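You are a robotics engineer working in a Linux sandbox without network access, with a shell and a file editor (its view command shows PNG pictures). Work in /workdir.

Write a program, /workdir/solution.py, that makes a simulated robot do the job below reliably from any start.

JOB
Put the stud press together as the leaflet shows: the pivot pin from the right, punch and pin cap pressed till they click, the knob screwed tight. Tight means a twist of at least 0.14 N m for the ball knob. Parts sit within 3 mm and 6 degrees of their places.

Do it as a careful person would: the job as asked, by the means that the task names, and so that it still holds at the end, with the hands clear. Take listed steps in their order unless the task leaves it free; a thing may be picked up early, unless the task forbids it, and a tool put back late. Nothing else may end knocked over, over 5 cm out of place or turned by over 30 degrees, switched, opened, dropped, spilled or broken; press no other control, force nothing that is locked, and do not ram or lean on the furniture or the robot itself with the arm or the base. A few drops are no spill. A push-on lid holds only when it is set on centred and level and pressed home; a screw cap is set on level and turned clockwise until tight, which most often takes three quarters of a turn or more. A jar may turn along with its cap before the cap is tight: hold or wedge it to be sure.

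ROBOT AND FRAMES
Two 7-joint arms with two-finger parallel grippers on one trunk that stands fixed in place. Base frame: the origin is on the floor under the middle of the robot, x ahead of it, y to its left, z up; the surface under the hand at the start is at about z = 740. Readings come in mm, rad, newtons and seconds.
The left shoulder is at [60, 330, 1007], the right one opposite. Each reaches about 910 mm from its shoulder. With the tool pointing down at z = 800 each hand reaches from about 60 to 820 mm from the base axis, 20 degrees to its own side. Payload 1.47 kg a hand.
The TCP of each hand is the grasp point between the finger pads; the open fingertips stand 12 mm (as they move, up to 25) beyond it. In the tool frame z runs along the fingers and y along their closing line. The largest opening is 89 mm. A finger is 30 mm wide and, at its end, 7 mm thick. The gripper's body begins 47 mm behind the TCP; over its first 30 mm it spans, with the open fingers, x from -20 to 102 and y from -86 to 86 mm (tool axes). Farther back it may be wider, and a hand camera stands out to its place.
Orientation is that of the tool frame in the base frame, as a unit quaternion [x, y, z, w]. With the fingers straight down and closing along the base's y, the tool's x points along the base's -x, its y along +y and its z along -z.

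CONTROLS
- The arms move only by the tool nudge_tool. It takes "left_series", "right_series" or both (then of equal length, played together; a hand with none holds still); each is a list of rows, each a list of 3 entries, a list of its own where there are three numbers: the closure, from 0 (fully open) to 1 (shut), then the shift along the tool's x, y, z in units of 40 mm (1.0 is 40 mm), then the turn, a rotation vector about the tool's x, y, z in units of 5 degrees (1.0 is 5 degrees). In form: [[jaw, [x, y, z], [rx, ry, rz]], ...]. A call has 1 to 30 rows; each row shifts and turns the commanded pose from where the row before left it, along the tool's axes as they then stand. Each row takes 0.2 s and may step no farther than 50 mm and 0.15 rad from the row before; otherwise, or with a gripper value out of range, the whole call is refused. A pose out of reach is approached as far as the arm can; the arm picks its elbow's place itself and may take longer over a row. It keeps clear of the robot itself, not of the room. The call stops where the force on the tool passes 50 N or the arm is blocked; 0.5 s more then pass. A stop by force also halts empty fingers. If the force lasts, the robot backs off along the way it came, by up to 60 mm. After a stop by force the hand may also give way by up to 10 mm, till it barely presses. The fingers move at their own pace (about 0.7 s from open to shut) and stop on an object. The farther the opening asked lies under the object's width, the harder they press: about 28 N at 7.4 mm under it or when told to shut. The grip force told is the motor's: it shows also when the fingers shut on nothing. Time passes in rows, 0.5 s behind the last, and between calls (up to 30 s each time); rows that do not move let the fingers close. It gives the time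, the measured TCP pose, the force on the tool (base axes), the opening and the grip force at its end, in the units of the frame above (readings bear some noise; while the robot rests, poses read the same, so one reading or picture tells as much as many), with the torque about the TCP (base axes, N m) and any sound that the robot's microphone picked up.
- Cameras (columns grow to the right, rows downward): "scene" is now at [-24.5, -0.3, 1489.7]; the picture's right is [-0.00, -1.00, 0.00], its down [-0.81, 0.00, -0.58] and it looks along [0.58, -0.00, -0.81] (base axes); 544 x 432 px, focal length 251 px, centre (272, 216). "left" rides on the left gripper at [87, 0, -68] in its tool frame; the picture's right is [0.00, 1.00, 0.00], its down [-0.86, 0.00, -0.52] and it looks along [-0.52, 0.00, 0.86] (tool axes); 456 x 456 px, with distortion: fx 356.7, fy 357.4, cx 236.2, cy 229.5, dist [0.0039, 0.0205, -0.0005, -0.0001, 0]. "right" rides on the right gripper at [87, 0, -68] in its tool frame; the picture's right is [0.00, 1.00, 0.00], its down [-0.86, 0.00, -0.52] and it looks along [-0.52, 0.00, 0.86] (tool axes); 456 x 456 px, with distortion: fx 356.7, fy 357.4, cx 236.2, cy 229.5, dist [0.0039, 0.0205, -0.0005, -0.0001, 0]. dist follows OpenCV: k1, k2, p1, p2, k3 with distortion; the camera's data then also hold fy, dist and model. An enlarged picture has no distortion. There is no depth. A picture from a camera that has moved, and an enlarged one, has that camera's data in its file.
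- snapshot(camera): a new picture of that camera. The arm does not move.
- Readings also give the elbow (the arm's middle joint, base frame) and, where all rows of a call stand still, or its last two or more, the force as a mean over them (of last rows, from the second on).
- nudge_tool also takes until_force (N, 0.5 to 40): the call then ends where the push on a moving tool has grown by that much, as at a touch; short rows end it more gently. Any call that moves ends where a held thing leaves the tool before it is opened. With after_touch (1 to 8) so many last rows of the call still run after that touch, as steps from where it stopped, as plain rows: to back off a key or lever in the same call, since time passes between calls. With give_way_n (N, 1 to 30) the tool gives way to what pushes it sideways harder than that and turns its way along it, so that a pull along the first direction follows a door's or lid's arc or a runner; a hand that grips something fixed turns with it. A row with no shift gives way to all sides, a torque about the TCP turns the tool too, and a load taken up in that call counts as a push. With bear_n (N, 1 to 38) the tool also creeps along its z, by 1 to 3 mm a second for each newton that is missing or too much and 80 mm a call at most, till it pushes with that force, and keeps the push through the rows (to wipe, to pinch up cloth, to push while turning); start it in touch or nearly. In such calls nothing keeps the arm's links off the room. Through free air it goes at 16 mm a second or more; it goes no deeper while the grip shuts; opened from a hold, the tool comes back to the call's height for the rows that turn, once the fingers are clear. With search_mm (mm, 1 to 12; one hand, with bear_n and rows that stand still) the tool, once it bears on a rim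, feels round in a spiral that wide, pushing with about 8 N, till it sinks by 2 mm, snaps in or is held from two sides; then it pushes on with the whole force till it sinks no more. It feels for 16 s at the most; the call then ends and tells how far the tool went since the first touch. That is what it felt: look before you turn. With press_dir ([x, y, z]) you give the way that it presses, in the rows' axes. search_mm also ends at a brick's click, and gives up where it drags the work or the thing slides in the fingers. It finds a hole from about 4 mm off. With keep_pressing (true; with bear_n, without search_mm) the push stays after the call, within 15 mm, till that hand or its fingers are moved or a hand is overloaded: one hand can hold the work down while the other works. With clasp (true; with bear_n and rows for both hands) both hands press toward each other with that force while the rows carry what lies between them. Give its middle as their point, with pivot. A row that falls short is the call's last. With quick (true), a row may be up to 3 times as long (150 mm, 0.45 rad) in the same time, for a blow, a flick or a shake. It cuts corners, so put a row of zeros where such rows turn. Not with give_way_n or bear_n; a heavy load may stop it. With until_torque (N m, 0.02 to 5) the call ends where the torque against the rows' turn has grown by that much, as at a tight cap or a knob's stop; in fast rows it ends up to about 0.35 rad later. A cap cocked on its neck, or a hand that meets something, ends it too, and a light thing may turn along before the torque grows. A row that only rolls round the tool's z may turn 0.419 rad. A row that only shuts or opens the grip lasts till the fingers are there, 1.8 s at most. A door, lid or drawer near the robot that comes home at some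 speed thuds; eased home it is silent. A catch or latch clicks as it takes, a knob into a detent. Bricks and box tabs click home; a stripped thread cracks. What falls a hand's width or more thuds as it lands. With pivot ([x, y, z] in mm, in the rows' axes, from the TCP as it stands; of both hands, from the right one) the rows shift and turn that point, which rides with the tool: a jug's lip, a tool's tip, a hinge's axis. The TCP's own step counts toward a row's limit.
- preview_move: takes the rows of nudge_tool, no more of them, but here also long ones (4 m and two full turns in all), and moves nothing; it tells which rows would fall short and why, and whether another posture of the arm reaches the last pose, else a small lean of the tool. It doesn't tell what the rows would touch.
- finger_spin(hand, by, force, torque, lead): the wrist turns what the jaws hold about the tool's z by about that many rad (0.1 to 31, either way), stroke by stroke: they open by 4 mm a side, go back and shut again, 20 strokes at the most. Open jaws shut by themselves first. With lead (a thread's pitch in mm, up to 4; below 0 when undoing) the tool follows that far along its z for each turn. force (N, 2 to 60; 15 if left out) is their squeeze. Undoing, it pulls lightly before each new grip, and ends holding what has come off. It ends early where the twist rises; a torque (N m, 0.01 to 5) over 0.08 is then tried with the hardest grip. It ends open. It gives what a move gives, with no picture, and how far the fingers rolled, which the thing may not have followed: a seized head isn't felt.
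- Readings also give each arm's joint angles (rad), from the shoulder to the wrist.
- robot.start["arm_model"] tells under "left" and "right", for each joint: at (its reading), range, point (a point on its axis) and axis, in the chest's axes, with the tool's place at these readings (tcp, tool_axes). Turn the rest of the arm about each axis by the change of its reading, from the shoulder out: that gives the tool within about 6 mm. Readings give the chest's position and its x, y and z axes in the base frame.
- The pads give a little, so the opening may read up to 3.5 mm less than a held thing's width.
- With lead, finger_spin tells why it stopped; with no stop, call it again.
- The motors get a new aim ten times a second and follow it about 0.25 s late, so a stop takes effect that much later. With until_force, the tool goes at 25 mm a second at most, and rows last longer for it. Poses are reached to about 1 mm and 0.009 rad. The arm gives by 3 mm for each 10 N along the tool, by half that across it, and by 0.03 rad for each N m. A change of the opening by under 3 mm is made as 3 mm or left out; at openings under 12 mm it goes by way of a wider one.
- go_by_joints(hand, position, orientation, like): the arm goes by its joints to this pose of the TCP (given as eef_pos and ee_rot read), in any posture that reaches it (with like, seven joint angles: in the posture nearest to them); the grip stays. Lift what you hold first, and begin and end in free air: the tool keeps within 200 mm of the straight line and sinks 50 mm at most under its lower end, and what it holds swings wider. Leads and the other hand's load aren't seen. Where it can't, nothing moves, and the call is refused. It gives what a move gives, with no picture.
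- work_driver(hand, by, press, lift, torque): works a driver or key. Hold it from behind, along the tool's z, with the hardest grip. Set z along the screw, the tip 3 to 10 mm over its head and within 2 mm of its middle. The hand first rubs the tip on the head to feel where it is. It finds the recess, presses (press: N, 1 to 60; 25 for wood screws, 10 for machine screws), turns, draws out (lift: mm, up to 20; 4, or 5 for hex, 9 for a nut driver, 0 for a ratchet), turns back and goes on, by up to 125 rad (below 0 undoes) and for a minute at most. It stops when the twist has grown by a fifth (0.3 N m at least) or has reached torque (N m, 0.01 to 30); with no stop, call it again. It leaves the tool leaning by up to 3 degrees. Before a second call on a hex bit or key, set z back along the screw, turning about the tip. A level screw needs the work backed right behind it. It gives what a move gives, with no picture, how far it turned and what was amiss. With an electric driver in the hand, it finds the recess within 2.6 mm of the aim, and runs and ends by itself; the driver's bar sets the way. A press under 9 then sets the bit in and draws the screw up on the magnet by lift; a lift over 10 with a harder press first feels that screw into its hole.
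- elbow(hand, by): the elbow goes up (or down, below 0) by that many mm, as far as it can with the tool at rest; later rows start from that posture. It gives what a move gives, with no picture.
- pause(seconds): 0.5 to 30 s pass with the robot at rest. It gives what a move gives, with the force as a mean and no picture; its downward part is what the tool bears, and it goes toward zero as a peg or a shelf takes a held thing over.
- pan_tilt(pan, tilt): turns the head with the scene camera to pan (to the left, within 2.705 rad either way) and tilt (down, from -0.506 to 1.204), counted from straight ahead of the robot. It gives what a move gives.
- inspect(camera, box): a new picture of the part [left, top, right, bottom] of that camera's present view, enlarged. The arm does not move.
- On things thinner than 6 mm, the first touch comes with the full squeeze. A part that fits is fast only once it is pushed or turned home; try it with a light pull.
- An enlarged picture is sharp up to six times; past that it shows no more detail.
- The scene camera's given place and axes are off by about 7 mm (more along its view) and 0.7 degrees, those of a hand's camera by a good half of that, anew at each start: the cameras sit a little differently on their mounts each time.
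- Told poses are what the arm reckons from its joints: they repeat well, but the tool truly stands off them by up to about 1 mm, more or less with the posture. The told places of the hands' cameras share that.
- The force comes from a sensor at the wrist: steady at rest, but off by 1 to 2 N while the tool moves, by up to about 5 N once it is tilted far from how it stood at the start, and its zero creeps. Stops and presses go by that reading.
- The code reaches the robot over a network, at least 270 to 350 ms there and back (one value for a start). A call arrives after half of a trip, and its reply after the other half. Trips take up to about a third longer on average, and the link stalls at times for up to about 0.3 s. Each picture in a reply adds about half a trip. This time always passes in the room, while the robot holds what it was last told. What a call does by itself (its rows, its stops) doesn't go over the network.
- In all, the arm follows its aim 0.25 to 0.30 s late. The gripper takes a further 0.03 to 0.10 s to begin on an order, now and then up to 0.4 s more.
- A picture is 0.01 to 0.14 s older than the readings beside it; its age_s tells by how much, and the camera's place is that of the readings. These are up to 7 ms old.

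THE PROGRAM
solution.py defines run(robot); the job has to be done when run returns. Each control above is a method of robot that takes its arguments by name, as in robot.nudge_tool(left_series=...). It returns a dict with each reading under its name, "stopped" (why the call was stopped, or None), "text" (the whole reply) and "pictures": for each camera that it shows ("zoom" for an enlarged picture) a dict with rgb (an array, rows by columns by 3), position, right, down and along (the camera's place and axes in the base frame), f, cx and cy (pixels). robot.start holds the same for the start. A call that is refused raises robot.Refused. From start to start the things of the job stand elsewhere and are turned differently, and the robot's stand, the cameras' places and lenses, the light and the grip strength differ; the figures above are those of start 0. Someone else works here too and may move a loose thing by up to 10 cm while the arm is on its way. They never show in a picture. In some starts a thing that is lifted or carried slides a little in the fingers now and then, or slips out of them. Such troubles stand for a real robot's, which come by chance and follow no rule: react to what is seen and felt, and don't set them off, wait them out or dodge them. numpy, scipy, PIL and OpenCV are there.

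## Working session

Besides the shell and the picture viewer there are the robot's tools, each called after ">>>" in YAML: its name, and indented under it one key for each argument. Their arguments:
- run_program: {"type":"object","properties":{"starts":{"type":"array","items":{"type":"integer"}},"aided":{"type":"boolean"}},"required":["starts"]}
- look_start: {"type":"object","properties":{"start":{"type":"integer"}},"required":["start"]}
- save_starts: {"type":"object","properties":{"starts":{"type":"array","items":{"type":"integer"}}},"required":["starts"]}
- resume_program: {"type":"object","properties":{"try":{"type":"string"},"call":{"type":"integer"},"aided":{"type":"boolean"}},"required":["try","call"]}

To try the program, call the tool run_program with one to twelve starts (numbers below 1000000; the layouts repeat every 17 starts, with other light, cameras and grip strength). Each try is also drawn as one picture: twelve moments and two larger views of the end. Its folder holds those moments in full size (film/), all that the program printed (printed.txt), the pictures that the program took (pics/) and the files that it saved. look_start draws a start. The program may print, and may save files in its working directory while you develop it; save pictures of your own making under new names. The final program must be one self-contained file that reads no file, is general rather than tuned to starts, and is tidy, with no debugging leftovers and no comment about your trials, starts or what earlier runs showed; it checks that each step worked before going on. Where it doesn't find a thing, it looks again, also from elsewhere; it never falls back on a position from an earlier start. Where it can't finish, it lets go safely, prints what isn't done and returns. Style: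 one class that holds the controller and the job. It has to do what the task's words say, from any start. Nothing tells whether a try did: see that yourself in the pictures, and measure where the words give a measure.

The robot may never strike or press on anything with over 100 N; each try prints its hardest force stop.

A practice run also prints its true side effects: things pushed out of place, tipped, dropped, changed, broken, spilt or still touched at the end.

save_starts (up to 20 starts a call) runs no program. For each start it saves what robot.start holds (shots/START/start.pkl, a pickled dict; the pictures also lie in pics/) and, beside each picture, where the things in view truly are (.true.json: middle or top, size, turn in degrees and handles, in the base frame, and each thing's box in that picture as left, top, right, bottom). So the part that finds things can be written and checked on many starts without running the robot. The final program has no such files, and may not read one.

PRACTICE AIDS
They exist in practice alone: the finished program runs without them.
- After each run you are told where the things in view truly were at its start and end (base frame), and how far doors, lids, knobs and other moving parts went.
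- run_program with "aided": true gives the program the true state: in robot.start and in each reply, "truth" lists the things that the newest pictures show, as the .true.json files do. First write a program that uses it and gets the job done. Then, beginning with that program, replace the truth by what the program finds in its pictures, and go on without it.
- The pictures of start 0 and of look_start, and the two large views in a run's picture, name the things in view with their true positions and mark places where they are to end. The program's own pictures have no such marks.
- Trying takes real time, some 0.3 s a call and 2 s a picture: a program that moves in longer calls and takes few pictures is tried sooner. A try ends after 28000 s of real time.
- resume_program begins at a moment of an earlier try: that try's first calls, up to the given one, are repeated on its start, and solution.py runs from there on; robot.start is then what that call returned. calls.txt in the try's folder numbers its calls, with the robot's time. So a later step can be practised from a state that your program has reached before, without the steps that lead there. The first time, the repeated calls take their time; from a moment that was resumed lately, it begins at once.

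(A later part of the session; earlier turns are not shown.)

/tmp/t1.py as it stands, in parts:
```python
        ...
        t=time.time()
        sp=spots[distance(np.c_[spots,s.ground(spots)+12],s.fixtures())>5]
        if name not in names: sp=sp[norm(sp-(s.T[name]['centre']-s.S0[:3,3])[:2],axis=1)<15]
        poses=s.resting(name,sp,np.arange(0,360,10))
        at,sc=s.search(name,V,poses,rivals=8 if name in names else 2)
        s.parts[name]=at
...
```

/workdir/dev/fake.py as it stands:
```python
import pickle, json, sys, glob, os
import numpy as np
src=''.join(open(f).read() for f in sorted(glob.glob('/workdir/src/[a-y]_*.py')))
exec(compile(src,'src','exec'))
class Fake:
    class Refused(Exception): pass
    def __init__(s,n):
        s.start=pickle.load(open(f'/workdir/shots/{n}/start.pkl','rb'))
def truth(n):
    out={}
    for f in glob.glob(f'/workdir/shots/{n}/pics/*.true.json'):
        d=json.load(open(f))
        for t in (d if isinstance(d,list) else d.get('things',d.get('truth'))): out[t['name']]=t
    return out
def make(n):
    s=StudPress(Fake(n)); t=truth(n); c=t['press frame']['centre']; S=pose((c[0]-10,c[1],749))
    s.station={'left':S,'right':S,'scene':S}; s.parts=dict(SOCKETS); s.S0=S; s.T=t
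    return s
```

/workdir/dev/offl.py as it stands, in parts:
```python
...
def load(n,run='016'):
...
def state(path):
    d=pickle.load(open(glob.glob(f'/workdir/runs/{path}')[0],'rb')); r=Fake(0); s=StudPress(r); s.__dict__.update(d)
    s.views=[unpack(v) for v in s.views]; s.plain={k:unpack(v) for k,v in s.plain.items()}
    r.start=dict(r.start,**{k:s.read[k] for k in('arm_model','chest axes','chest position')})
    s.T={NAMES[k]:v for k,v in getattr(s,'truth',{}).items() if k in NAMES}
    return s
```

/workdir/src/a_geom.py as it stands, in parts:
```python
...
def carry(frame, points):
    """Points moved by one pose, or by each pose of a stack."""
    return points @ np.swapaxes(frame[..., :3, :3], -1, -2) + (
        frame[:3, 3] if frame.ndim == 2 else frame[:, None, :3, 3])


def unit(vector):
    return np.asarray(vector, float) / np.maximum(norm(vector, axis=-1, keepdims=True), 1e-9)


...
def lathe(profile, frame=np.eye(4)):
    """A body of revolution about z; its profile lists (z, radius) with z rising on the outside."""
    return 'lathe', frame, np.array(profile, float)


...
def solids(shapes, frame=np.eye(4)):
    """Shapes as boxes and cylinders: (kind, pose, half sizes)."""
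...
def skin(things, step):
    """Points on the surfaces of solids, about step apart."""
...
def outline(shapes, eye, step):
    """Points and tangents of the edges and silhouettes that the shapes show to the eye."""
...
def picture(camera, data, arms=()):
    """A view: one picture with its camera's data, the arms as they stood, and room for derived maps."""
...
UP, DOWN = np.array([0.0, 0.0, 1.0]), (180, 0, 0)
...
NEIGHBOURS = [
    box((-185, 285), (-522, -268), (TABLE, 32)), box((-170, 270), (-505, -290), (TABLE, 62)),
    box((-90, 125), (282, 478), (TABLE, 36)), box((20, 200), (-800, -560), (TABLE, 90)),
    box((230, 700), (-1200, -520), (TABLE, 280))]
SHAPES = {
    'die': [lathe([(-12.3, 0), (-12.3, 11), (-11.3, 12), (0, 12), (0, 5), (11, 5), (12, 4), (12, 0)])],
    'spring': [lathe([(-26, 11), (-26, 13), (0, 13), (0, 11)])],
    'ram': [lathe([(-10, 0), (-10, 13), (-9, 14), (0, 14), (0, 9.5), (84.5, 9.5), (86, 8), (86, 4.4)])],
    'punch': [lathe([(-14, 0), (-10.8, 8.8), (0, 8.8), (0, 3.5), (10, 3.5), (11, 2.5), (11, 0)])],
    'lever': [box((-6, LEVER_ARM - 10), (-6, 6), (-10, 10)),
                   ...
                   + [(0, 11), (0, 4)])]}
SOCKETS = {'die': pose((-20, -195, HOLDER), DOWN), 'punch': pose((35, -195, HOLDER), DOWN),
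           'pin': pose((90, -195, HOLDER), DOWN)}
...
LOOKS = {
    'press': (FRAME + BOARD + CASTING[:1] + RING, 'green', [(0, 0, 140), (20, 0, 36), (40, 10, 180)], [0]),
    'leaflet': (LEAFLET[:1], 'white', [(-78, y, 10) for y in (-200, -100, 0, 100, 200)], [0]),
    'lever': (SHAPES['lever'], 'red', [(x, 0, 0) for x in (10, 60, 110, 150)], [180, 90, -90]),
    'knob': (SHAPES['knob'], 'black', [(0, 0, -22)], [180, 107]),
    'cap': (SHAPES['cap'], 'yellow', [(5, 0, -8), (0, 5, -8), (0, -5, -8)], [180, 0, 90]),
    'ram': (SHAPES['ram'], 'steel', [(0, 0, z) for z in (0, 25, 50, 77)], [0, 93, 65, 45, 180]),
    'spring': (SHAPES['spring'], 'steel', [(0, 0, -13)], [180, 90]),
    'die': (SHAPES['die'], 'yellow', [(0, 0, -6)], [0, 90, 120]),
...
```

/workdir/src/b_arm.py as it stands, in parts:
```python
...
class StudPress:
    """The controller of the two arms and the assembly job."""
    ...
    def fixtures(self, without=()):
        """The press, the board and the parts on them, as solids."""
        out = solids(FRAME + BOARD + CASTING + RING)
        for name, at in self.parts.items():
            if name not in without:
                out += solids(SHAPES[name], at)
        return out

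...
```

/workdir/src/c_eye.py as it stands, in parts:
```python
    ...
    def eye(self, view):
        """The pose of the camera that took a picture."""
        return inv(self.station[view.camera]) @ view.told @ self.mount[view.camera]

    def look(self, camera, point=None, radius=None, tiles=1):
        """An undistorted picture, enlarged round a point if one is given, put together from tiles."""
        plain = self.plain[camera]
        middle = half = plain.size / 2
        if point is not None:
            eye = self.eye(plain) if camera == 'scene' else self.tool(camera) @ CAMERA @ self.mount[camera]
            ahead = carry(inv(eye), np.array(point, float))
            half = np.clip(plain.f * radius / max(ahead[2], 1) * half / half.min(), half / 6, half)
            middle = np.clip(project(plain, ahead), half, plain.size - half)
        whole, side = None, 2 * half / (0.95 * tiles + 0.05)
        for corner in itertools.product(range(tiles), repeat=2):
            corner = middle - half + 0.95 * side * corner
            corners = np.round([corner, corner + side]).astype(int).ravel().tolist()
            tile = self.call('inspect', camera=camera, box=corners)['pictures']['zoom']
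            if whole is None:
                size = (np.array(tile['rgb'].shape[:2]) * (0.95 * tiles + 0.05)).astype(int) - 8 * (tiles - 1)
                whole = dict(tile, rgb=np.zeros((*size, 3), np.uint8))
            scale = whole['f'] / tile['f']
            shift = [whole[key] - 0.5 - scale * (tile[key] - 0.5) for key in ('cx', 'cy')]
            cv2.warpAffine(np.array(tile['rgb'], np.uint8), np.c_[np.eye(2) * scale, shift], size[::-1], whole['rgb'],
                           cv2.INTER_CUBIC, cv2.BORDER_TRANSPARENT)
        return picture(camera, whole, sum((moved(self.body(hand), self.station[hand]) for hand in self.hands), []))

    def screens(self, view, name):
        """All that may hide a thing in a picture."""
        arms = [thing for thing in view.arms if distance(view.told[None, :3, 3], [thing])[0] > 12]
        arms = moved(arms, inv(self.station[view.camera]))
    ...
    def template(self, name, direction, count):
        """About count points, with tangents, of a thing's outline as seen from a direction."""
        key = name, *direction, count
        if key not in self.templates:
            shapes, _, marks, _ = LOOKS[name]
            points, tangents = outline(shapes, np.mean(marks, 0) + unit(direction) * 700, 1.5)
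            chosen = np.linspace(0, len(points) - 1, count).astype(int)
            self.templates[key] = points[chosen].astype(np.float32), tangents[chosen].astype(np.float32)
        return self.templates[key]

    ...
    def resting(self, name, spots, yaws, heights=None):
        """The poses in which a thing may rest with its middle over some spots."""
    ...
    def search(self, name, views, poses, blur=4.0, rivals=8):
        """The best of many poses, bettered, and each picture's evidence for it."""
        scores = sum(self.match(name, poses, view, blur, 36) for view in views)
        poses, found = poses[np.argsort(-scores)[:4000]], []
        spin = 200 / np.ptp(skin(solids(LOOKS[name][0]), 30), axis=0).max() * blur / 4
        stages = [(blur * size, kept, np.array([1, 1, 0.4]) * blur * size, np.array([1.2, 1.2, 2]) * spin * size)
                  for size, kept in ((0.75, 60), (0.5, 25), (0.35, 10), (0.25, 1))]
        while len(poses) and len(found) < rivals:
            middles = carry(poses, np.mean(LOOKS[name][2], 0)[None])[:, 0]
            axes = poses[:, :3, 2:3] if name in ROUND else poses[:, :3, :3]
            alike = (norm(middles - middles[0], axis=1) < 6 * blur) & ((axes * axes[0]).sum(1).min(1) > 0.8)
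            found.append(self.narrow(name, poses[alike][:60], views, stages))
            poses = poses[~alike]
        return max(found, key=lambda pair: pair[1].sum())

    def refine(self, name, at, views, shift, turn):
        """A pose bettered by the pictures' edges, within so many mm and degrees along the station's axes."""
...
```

View /tmp/m.png

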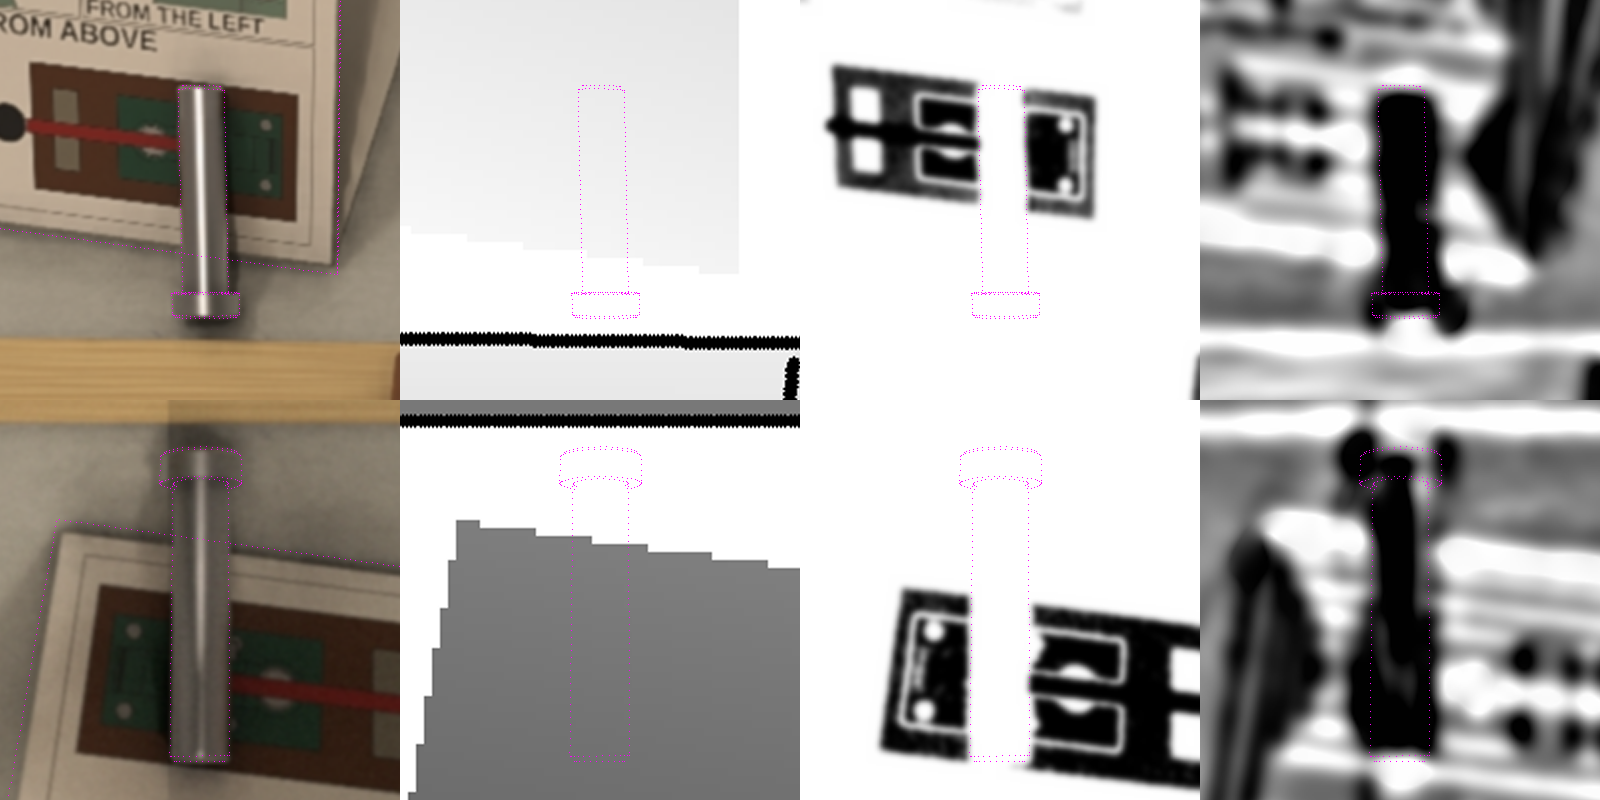

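```bash
cd /workdir && python3 - <<'EOF'
p='src/c_eye.py'; s=open(p).read()
s=s.replace("""            chosen = np.linspace(0, len(points) - 1, count).astype(int)
""","""            if name == 'ram' and direction[0] > 1:  # the polished shaft shows streaks along its axis
                streaks = np.array([(9, y, z) for y in (-4, 0, 4) for z in range(4, 84, 3)])
                points, tangents = np.vstack([points, streaks]), np.vstack([tangents, 0 * streaks + UP])
            flat = points - np.outer(points @ unit(direction), unit(direction))
            apart = np.sort(np.unique(np.round(flat / 2.5), axis=0, return_index=True)[1])
            chosen = apart[np.linspace(0, len(apart) - 1, count).astype(int)]
""")
a=s.index("            if whole is None:"); b=s.index("        return picture(camera, whole")
s=s[:a]+"""            if whole is None:
                size = (np.array(tile['rgb'].shape[:2]) * (0.95 * tiles + 0.05)).astype(int) - 8 * (tiles - 1)
                whole = dict(tile, rgb=np.full((*size, 3), np.nan, np.float32))
            scale = whole['f'] / tile['f']
            shift = [whole[key] - 0.5 - scale * (tile[key] - 0.5) for key in ('cx', 'cy')]
            laid = cv2.warpAffine(np.float32(tile['rgb']) + 1, np.c_[np.eye(2) * scale, shift], size[::-1],
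                                  flags=cv2.INTER_NEAREST if tiles == 1 else cv2.INTER_LINEAR, borderValue=(np.nan,) * 3)
            ratio = whole['rgb'] / laid
            gain = np.nanmedian(ratio, (0, 1)) if np.isfinite(ratio).any() else 1
            whole['rgb'] = np.where(np.isnan(whole['rgb']), laid * gain, whole['rgb'])
        whole['rgb'] = np.nan_to_num(whole['rgb'], nan=np.nanmedian(whole['rgb']))
"""+s[b:]
open(p,'w').write(s)
p='src/a_geom.py'; s=open(p).read()
s=s.replace("    'spring': (SHAPES['spring'], 'steel',","    'spring': (COILS, 'steel',")
s=s.replace("SOCKETS = {","COILS = [lathe([(z + dz, r) for z in np.linspace(-25, -1, 6) for dz, r in ((-0.9, 11.5), (0, 13), (0.9, 11.5))])]\nSOCKETS = {")
open(p,'w').write(s)
EOF
python3 /tmp/t1.py ram > /tmp/o1 & (python3 /tmp/t1.py spring,cap,lever) > /tmp/o2; wait; cat /tmp/o1 /tmp/o2
```

```text
017_start0
   ram [ 46.   150.75  47.49] ax [0. 0. 1.] true (array([ 46., 151.,  48.]), 0) [ 0.22  0.29  0.51 -0.   -0.  ] 20.6
       second [ 32.93 287.16   4.02] [ 0.1   0.12  0.2  -0.   -0.  ]
018_start13
   ram [ -96.88 -143.36   48.03] ax [0.01 0.   1.  ] true (array([ -97., -144.,   48.]), 0) [ 0.15 -0.   -0.    0.48  0.29] 23.6
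       second [ 32.19 288.24   1.98] [ 0.08  0.17  0.24 -0.   -0.  ]
018_start3
   ram [ -7.93 -90.3   11.6 ] ax [-0.   -1.   -0.03] true (array([203., 236.,   3.]), 93) [ 0.06  0.07 -0.    0.1   0.06] 20.8
       second [ 32.37 287.61   2.67] [ 0.14  0.11  0.19 -0.   -0.  ]
018_start9
   ram [191.94 138.58  33.92] ax [0.71 0.   0.71] true (array([192., 140.,  33.]), 48) [ 0.27  0.24  0.1   0.   -0.  ] 22.7
       second [ 32.76 286.93   5.32] [ 0.06  0.13  0.2  -0.   -0.  ]
017_start0
   lever [   7.7  -114.98   10.22] ax [-0.01 -0.   -1.  ] true (array([   7., -115.,   16.]), 0) [0.41 0.35 0.02 0.57 0.6 ] 15.0
   cap [ -5.47 176.76   8.73] ax [ 0.01 -0.   -1.  ] true (array([ -7., 177.,   7.]), 0) [ 0.49  0.56  0.54 -0.   -0.  ] 7.4
   spring [170.8  100.77   1.79] ax [ 1.    0.06 -0.02] true (array([170., 101.,   3.]), 90) [0.15 0.21 0.36 0.   0.09] 9.8
       second [-27.85 294.1    2.95] [ 0.14  0.18  0.22 -0.   -0.  ]
018_start13
   lever [  43.14 -126.68   10.25] ax [-0.01  0.   -1.  ] true (array([  43., -127.,   16.]), 0) [ 0.5   0.45 -0.    0.46  0.6 ] 13.8
   cap [-21.93 172.82   8.2 ] ax [ 0.05 -0.   -1.  ] true (array([-24., 173.,   7.]), 0) [ 0.47  0.58  0.53 -0.   -0.  ] 8.6
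   spring [137.61 150.6   11.62] ax [ 0.15  0.06 -0.99] true (array([136., 150.,  13.]), 0) [ 0.12  0.17  0.39 -0.   -0.  ] 12.3
       second [ 18.07 290.93   1.69] [ 0.17  0.24  0.25 -0.   -0.  ]
018_start3
   lever [ -45.58 -147.34   10.17] ax [-0.01  0.   -1.  ] true (array([ -45., -147.,   16.]), 0) [ 0.41  0.01 -0.    0.49  0.55] 13.6
   cap [-38.09 149.93   8.15] ax [ 0.02  0.   -1.  ] true (array([-40., 150.,   7.]), 0) [ 0.48  0.58  0.55 -0.   -0.  ] 8.4
   spring [-123.2   141.82   12.47] ax [-0.09  0.03 -1.  ] true (array([-123.,  141.,   13.]), 0) [ 0.16  0.37  0.21 -0.    0.08] 11.3
       second [-16.04 289.21   0.01] [ 0.1   0.19  0.23 -0.   -0.  ]
018_start9
   lever [   7.44 -114.73   10.17] ax [ 0.    0.01 -1.  ] true (array([   7., -115.,   16.]), 0) [0.55 0.37 0.01 0.52 0.52] 13.6
   cap [-45.27 158.5    8.05] ax [ 0.03  0.02 -1.  ] true (array([-47., 158.,   7.]), 0) [ 0.51  0.6   0.53 -0.   -0.  ] 8.4
   spring [-110.76  184.72   13.33] ax [-0.02  0.01 -1.  ] true (array([-111.,  185.,   13.]), 0) [ 0.17  0.48  0.19 -0.    0.  ] 11.8
       second [-25.75 288.59   3.49] [ 0.15  0.22  0.21 -0.   -0.  ]
```

```bash
cd /workdir && python3 - <<'EOF'
p='src/c_eye.py'; s=open(p).read()
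s=s.replace("""        poses, found = poses[np.argsort(-scores)[:4000]], []
        spin = 200 / np.ptp(skin(solids(LOOKS[name][0]), 30), axis=0).max() * blur / 4
""","""        poses, found = poses[np.argsort(-scores)[:20000]], []
        length = np.ptp(skin(solids(LOOKS[name][0]), 30), axis=0).max()
        spin = 50 * blur / length
""").replace("< 6 * blur)","< 15 + length / 4)").replace("rivals=8","rivals=12")
open(p,'w').write(s)
s=open('/tmp/t1.py').read().replace("s.fixtures())>5]","s.fixtures()+solids(NEIGHBOURS))>6]").replace("rivals=8","rivals=12")
open('/tmp/t1.py','w').write(s)
EOF
python3 /tmp/t1.py ram > /tmp/o1 & (python3 /tmp/t1.py spring) > /tmp/o2; wait; cat /tmp/o1 /tmp/o2
```

```text
017_start0
   ram [ 46.09 150.78  47.07] ax [-0.  0.  1.] true (array([ 46., 151.,  48.]), 0) [ 0.22  0.29  0.51 -0.   -0.  ] 21.8
       second [ -8.04 -75.56  11.74] [0.07 0.04 0.   0.07 0.08]
018_start13
   ram [ -96.77 -143.45   47.42] ax [0.01 0.   1.  ] true (array([ -97., -144.,   48.]), 0) [ 0.15 -0.   -0.    0.48  0.3 ] 19.6
       second [201.11 162.     2.22] [ 0.04  0.15  0.12 -0.   -0.  ]
018_start3
   ram [205.03 229.96   0.7 ] ax [ 1.  0. -0.] true (array([203., 236.,   3.]), 93) [ 0.17  0.19  0.06 -0.   -0.  ] 20.6
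       second [  -7.53 -100.99   12.83] [ 0.08  0.06 -0.    0.14  0.07]
018_start9
   ram [192.26 138.62  33.57] ax [0.73 0.01 0.69] true (array([192., 140.,  33.]), 48) [ 0.28  0.25  0.11  0.   -0.  ] 21.0
       second [ -7.71 -75.21  10.06] [0.01 0.01 0.   0.09 0.06]
017_start0
   spring [170.73 100.9    1.63] ax [ 1.    0.07 -0.01] true (array([170., 101.,   3.]), 90) [0.15 0.21 0.37 0.   0.09] 12.5
       second [ -1.47 -75.88  11.74] [-0.01  0.18  0.    0.19 -0.01]
018_start13
   spring [137.79 150.45  11.34] ax [ 0.14  0.06 -0.99] true (array([136., 150.,  13.]), 0) [ 0.13  0.17  0.38 -0.   -0.  ] 12.4
       second [ -5.51 -77.79  13.37] [ 0.04  0.1   0.    0.12 -0.01]
018_start3
   spring [-123.85  140.93   13.48] ax [-0.08  0.04 -1.  ] true (array([-123.,  141.,   13.]), 0) [ 0.18  0.37  0.26 -0.    0.05] 11.6
       second [ -0.61 -74.13   9.99] [-0.01  0.14 -0.    0.2   0.04]
018_start9
   spring [-110.74  184.54   14.31] ax [-0.02  0.01 -1.  ] true (array([-111.,  185.,   13.]), 0) [ 0.17  0.47  0.19 -0.    0.  ] 12.6
       second [  3.17 -76.11  14.3 ] [-0.01  0.12  0.    0.19  0.01]
```

```bash
cd /workdir && cat > /tmp/t3.py <<'EOF'
exec(open('/workdir/dev/offl.py').read())
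S=[state(f[14:]) for f in sorted(glob.glob('/workdir/runs/01[78]*/state.pkl'))]
for n in (20,25,26,28,31):
    s,P=load(n); s.station,s.mount,s.white=pickle.load(open(f'/tmp/cal{n}.pkl','rb')); s.parts=dict(SOCKETS); s.views=[P[i] for i in (1,10,11,6,7)]; S.append(s)
def mk(ys,dd):
    def template(self,name,direction,count):
        key=name,*direction,count,ys,dd
        if key not in self.templates:
            shapes,_,marks,_=LOOKS[name]
            points,tangents=outline(shapes,np.mean(marks,0)+unit(direction)*700,1.5)
            if ys and direction[0]>1:
                st=np.array([(9,y,z) for y in ys for z in range(4,84,3)]); points,tangents=np.vstack([points,st]),np.vstack([tangents,0*st+UP])
            flat=points-np.outer(points@unit(direction),unit(direction))
            apart=np.sort(np.unique(np.round(flat/dd),axis=0,return_index=True)[1])
            ch=apart[np.linspace(0,len(apart)-1,count).astype(int)]
            self.templates[key]=points[ch].astype(np.float32),tangents[ch].astype(np.float32)
        return self.templates[key]
    return template
for ys,dd in eval(sys.argv[1]):
    StudPress.template=mk(ys,dd); out=[]
    for s in S:
        c=np.array(s.T['ram']['centre'])-s.S0[:3,3]
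        sp=np.mgrid[-21:22:6,-21:22:6].reshape(2,-1).T+c[:2]+[1,2]
        at,sc=s.search('ram',s.views,s.resting('ram',sp,np.arange(3,360,10)),rivals=4)
        at2,sh=s.refine('ram',at,s.views,[3]*3,[3]*3)
        out.append(f"{sc.sum():.2f}({norm(carry(at,np.array([0,0,38.]))-c):.1f},{norm(carry(at2,np.array([0,0,38.]))-c):.1f})")
    print(ys,dd,*out,flush=True)
EOF
python3 /tmp/t3.py "[((),0.1),((),2.5),((0,),0.1)]" > /tmp/o1 & python3 /tmp/t3.py "[((0,),2.5),((-3,3),0.1),((),1.5)]" > /tmp/o2; wait; cat /tmp/o1 /tmp/o2
```

```text
Shell command timed out.
Tool interaction exceeded 880.0 seconds.
```

```bash

```

```text
(no output)
```

```bash
cd /workdir; pkill -f t3.py; cat /tmp/o1 /tmp/o2; free -m
```

```text
               total        used        free      shared  buff/cache   available
Mem:            3984         293        3776          13          77        3691
Swap:              0           0           0
```

```bash
cd /workdir && python3 - <<'EOF'
s=open('/tmp/t3.py').read()
s=s.replace("        out.append(f","        [v.maps.clear() for v in s.views]\n        out.append(f")
open('/tmp/t3.py','w').write(s)
EOF
ulimit -v 3500000; timeout 400 python3 /tmp/t3.py "[((),0.1),((),2.5),((0,),0.1),((0,),2.5),((-3,3),0.1)]"
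```

```text
() 0.1 1.19(0.5,0.4) 1.10(0.8,0.4) 0.61(2.1,1.6) 0.46(1.3,0.6) 0.50(2.1,2.7) 0.71(1.8,1.2) 0.39(0.9,1.4) 0.73(1.5,0.9) 0.87(0.6,0.8)
() 2.5 1.21(0.8,0.3) 1.05(0.7,0.4) 0.59(1.4,1.5) 0.71(1.1,0.9) 0.54(2.2,2.9) 0.39(8.3,8.9) 0.66(1.0,1.4) 0.71(0.3,0.6) 0.79(0.4,0.7)
(0,) 0.1 1.10(0.6,0.3) 1.02(0.7,0.4) 0.59(1.7,1.5) 0.60(0.9,1.5) 0.48(1.2,2.0) 0.62(1.6,1.2) 0.44(1.4,1.3) 0.66(0.8,0.6) 0.76(0.9,0.6)
(0,) 2.5 1.07(0.4,0.4) 0.96(1.1,0.4) 0.55(1.9,1.6) 0.67(1.0,0.9) 0.46(1.7,2.3) 0.72(1.3,1.2) 0.52(2.0,1.2) 0.59(2.4,1.0) 0.77(0.6,0.8)
(-3, 3) 0.1 1.09(0.5,0.4) 1.01(0.4,0.4) 0.55(1.5,1.6) 0.59(2.6,0.6) 0.44(2.9,3.0) 0.56(1.6,1.2) 0.24(11.7,11.2) 0.71(0.7,0.7) 0.75(0.9,0.8)
```

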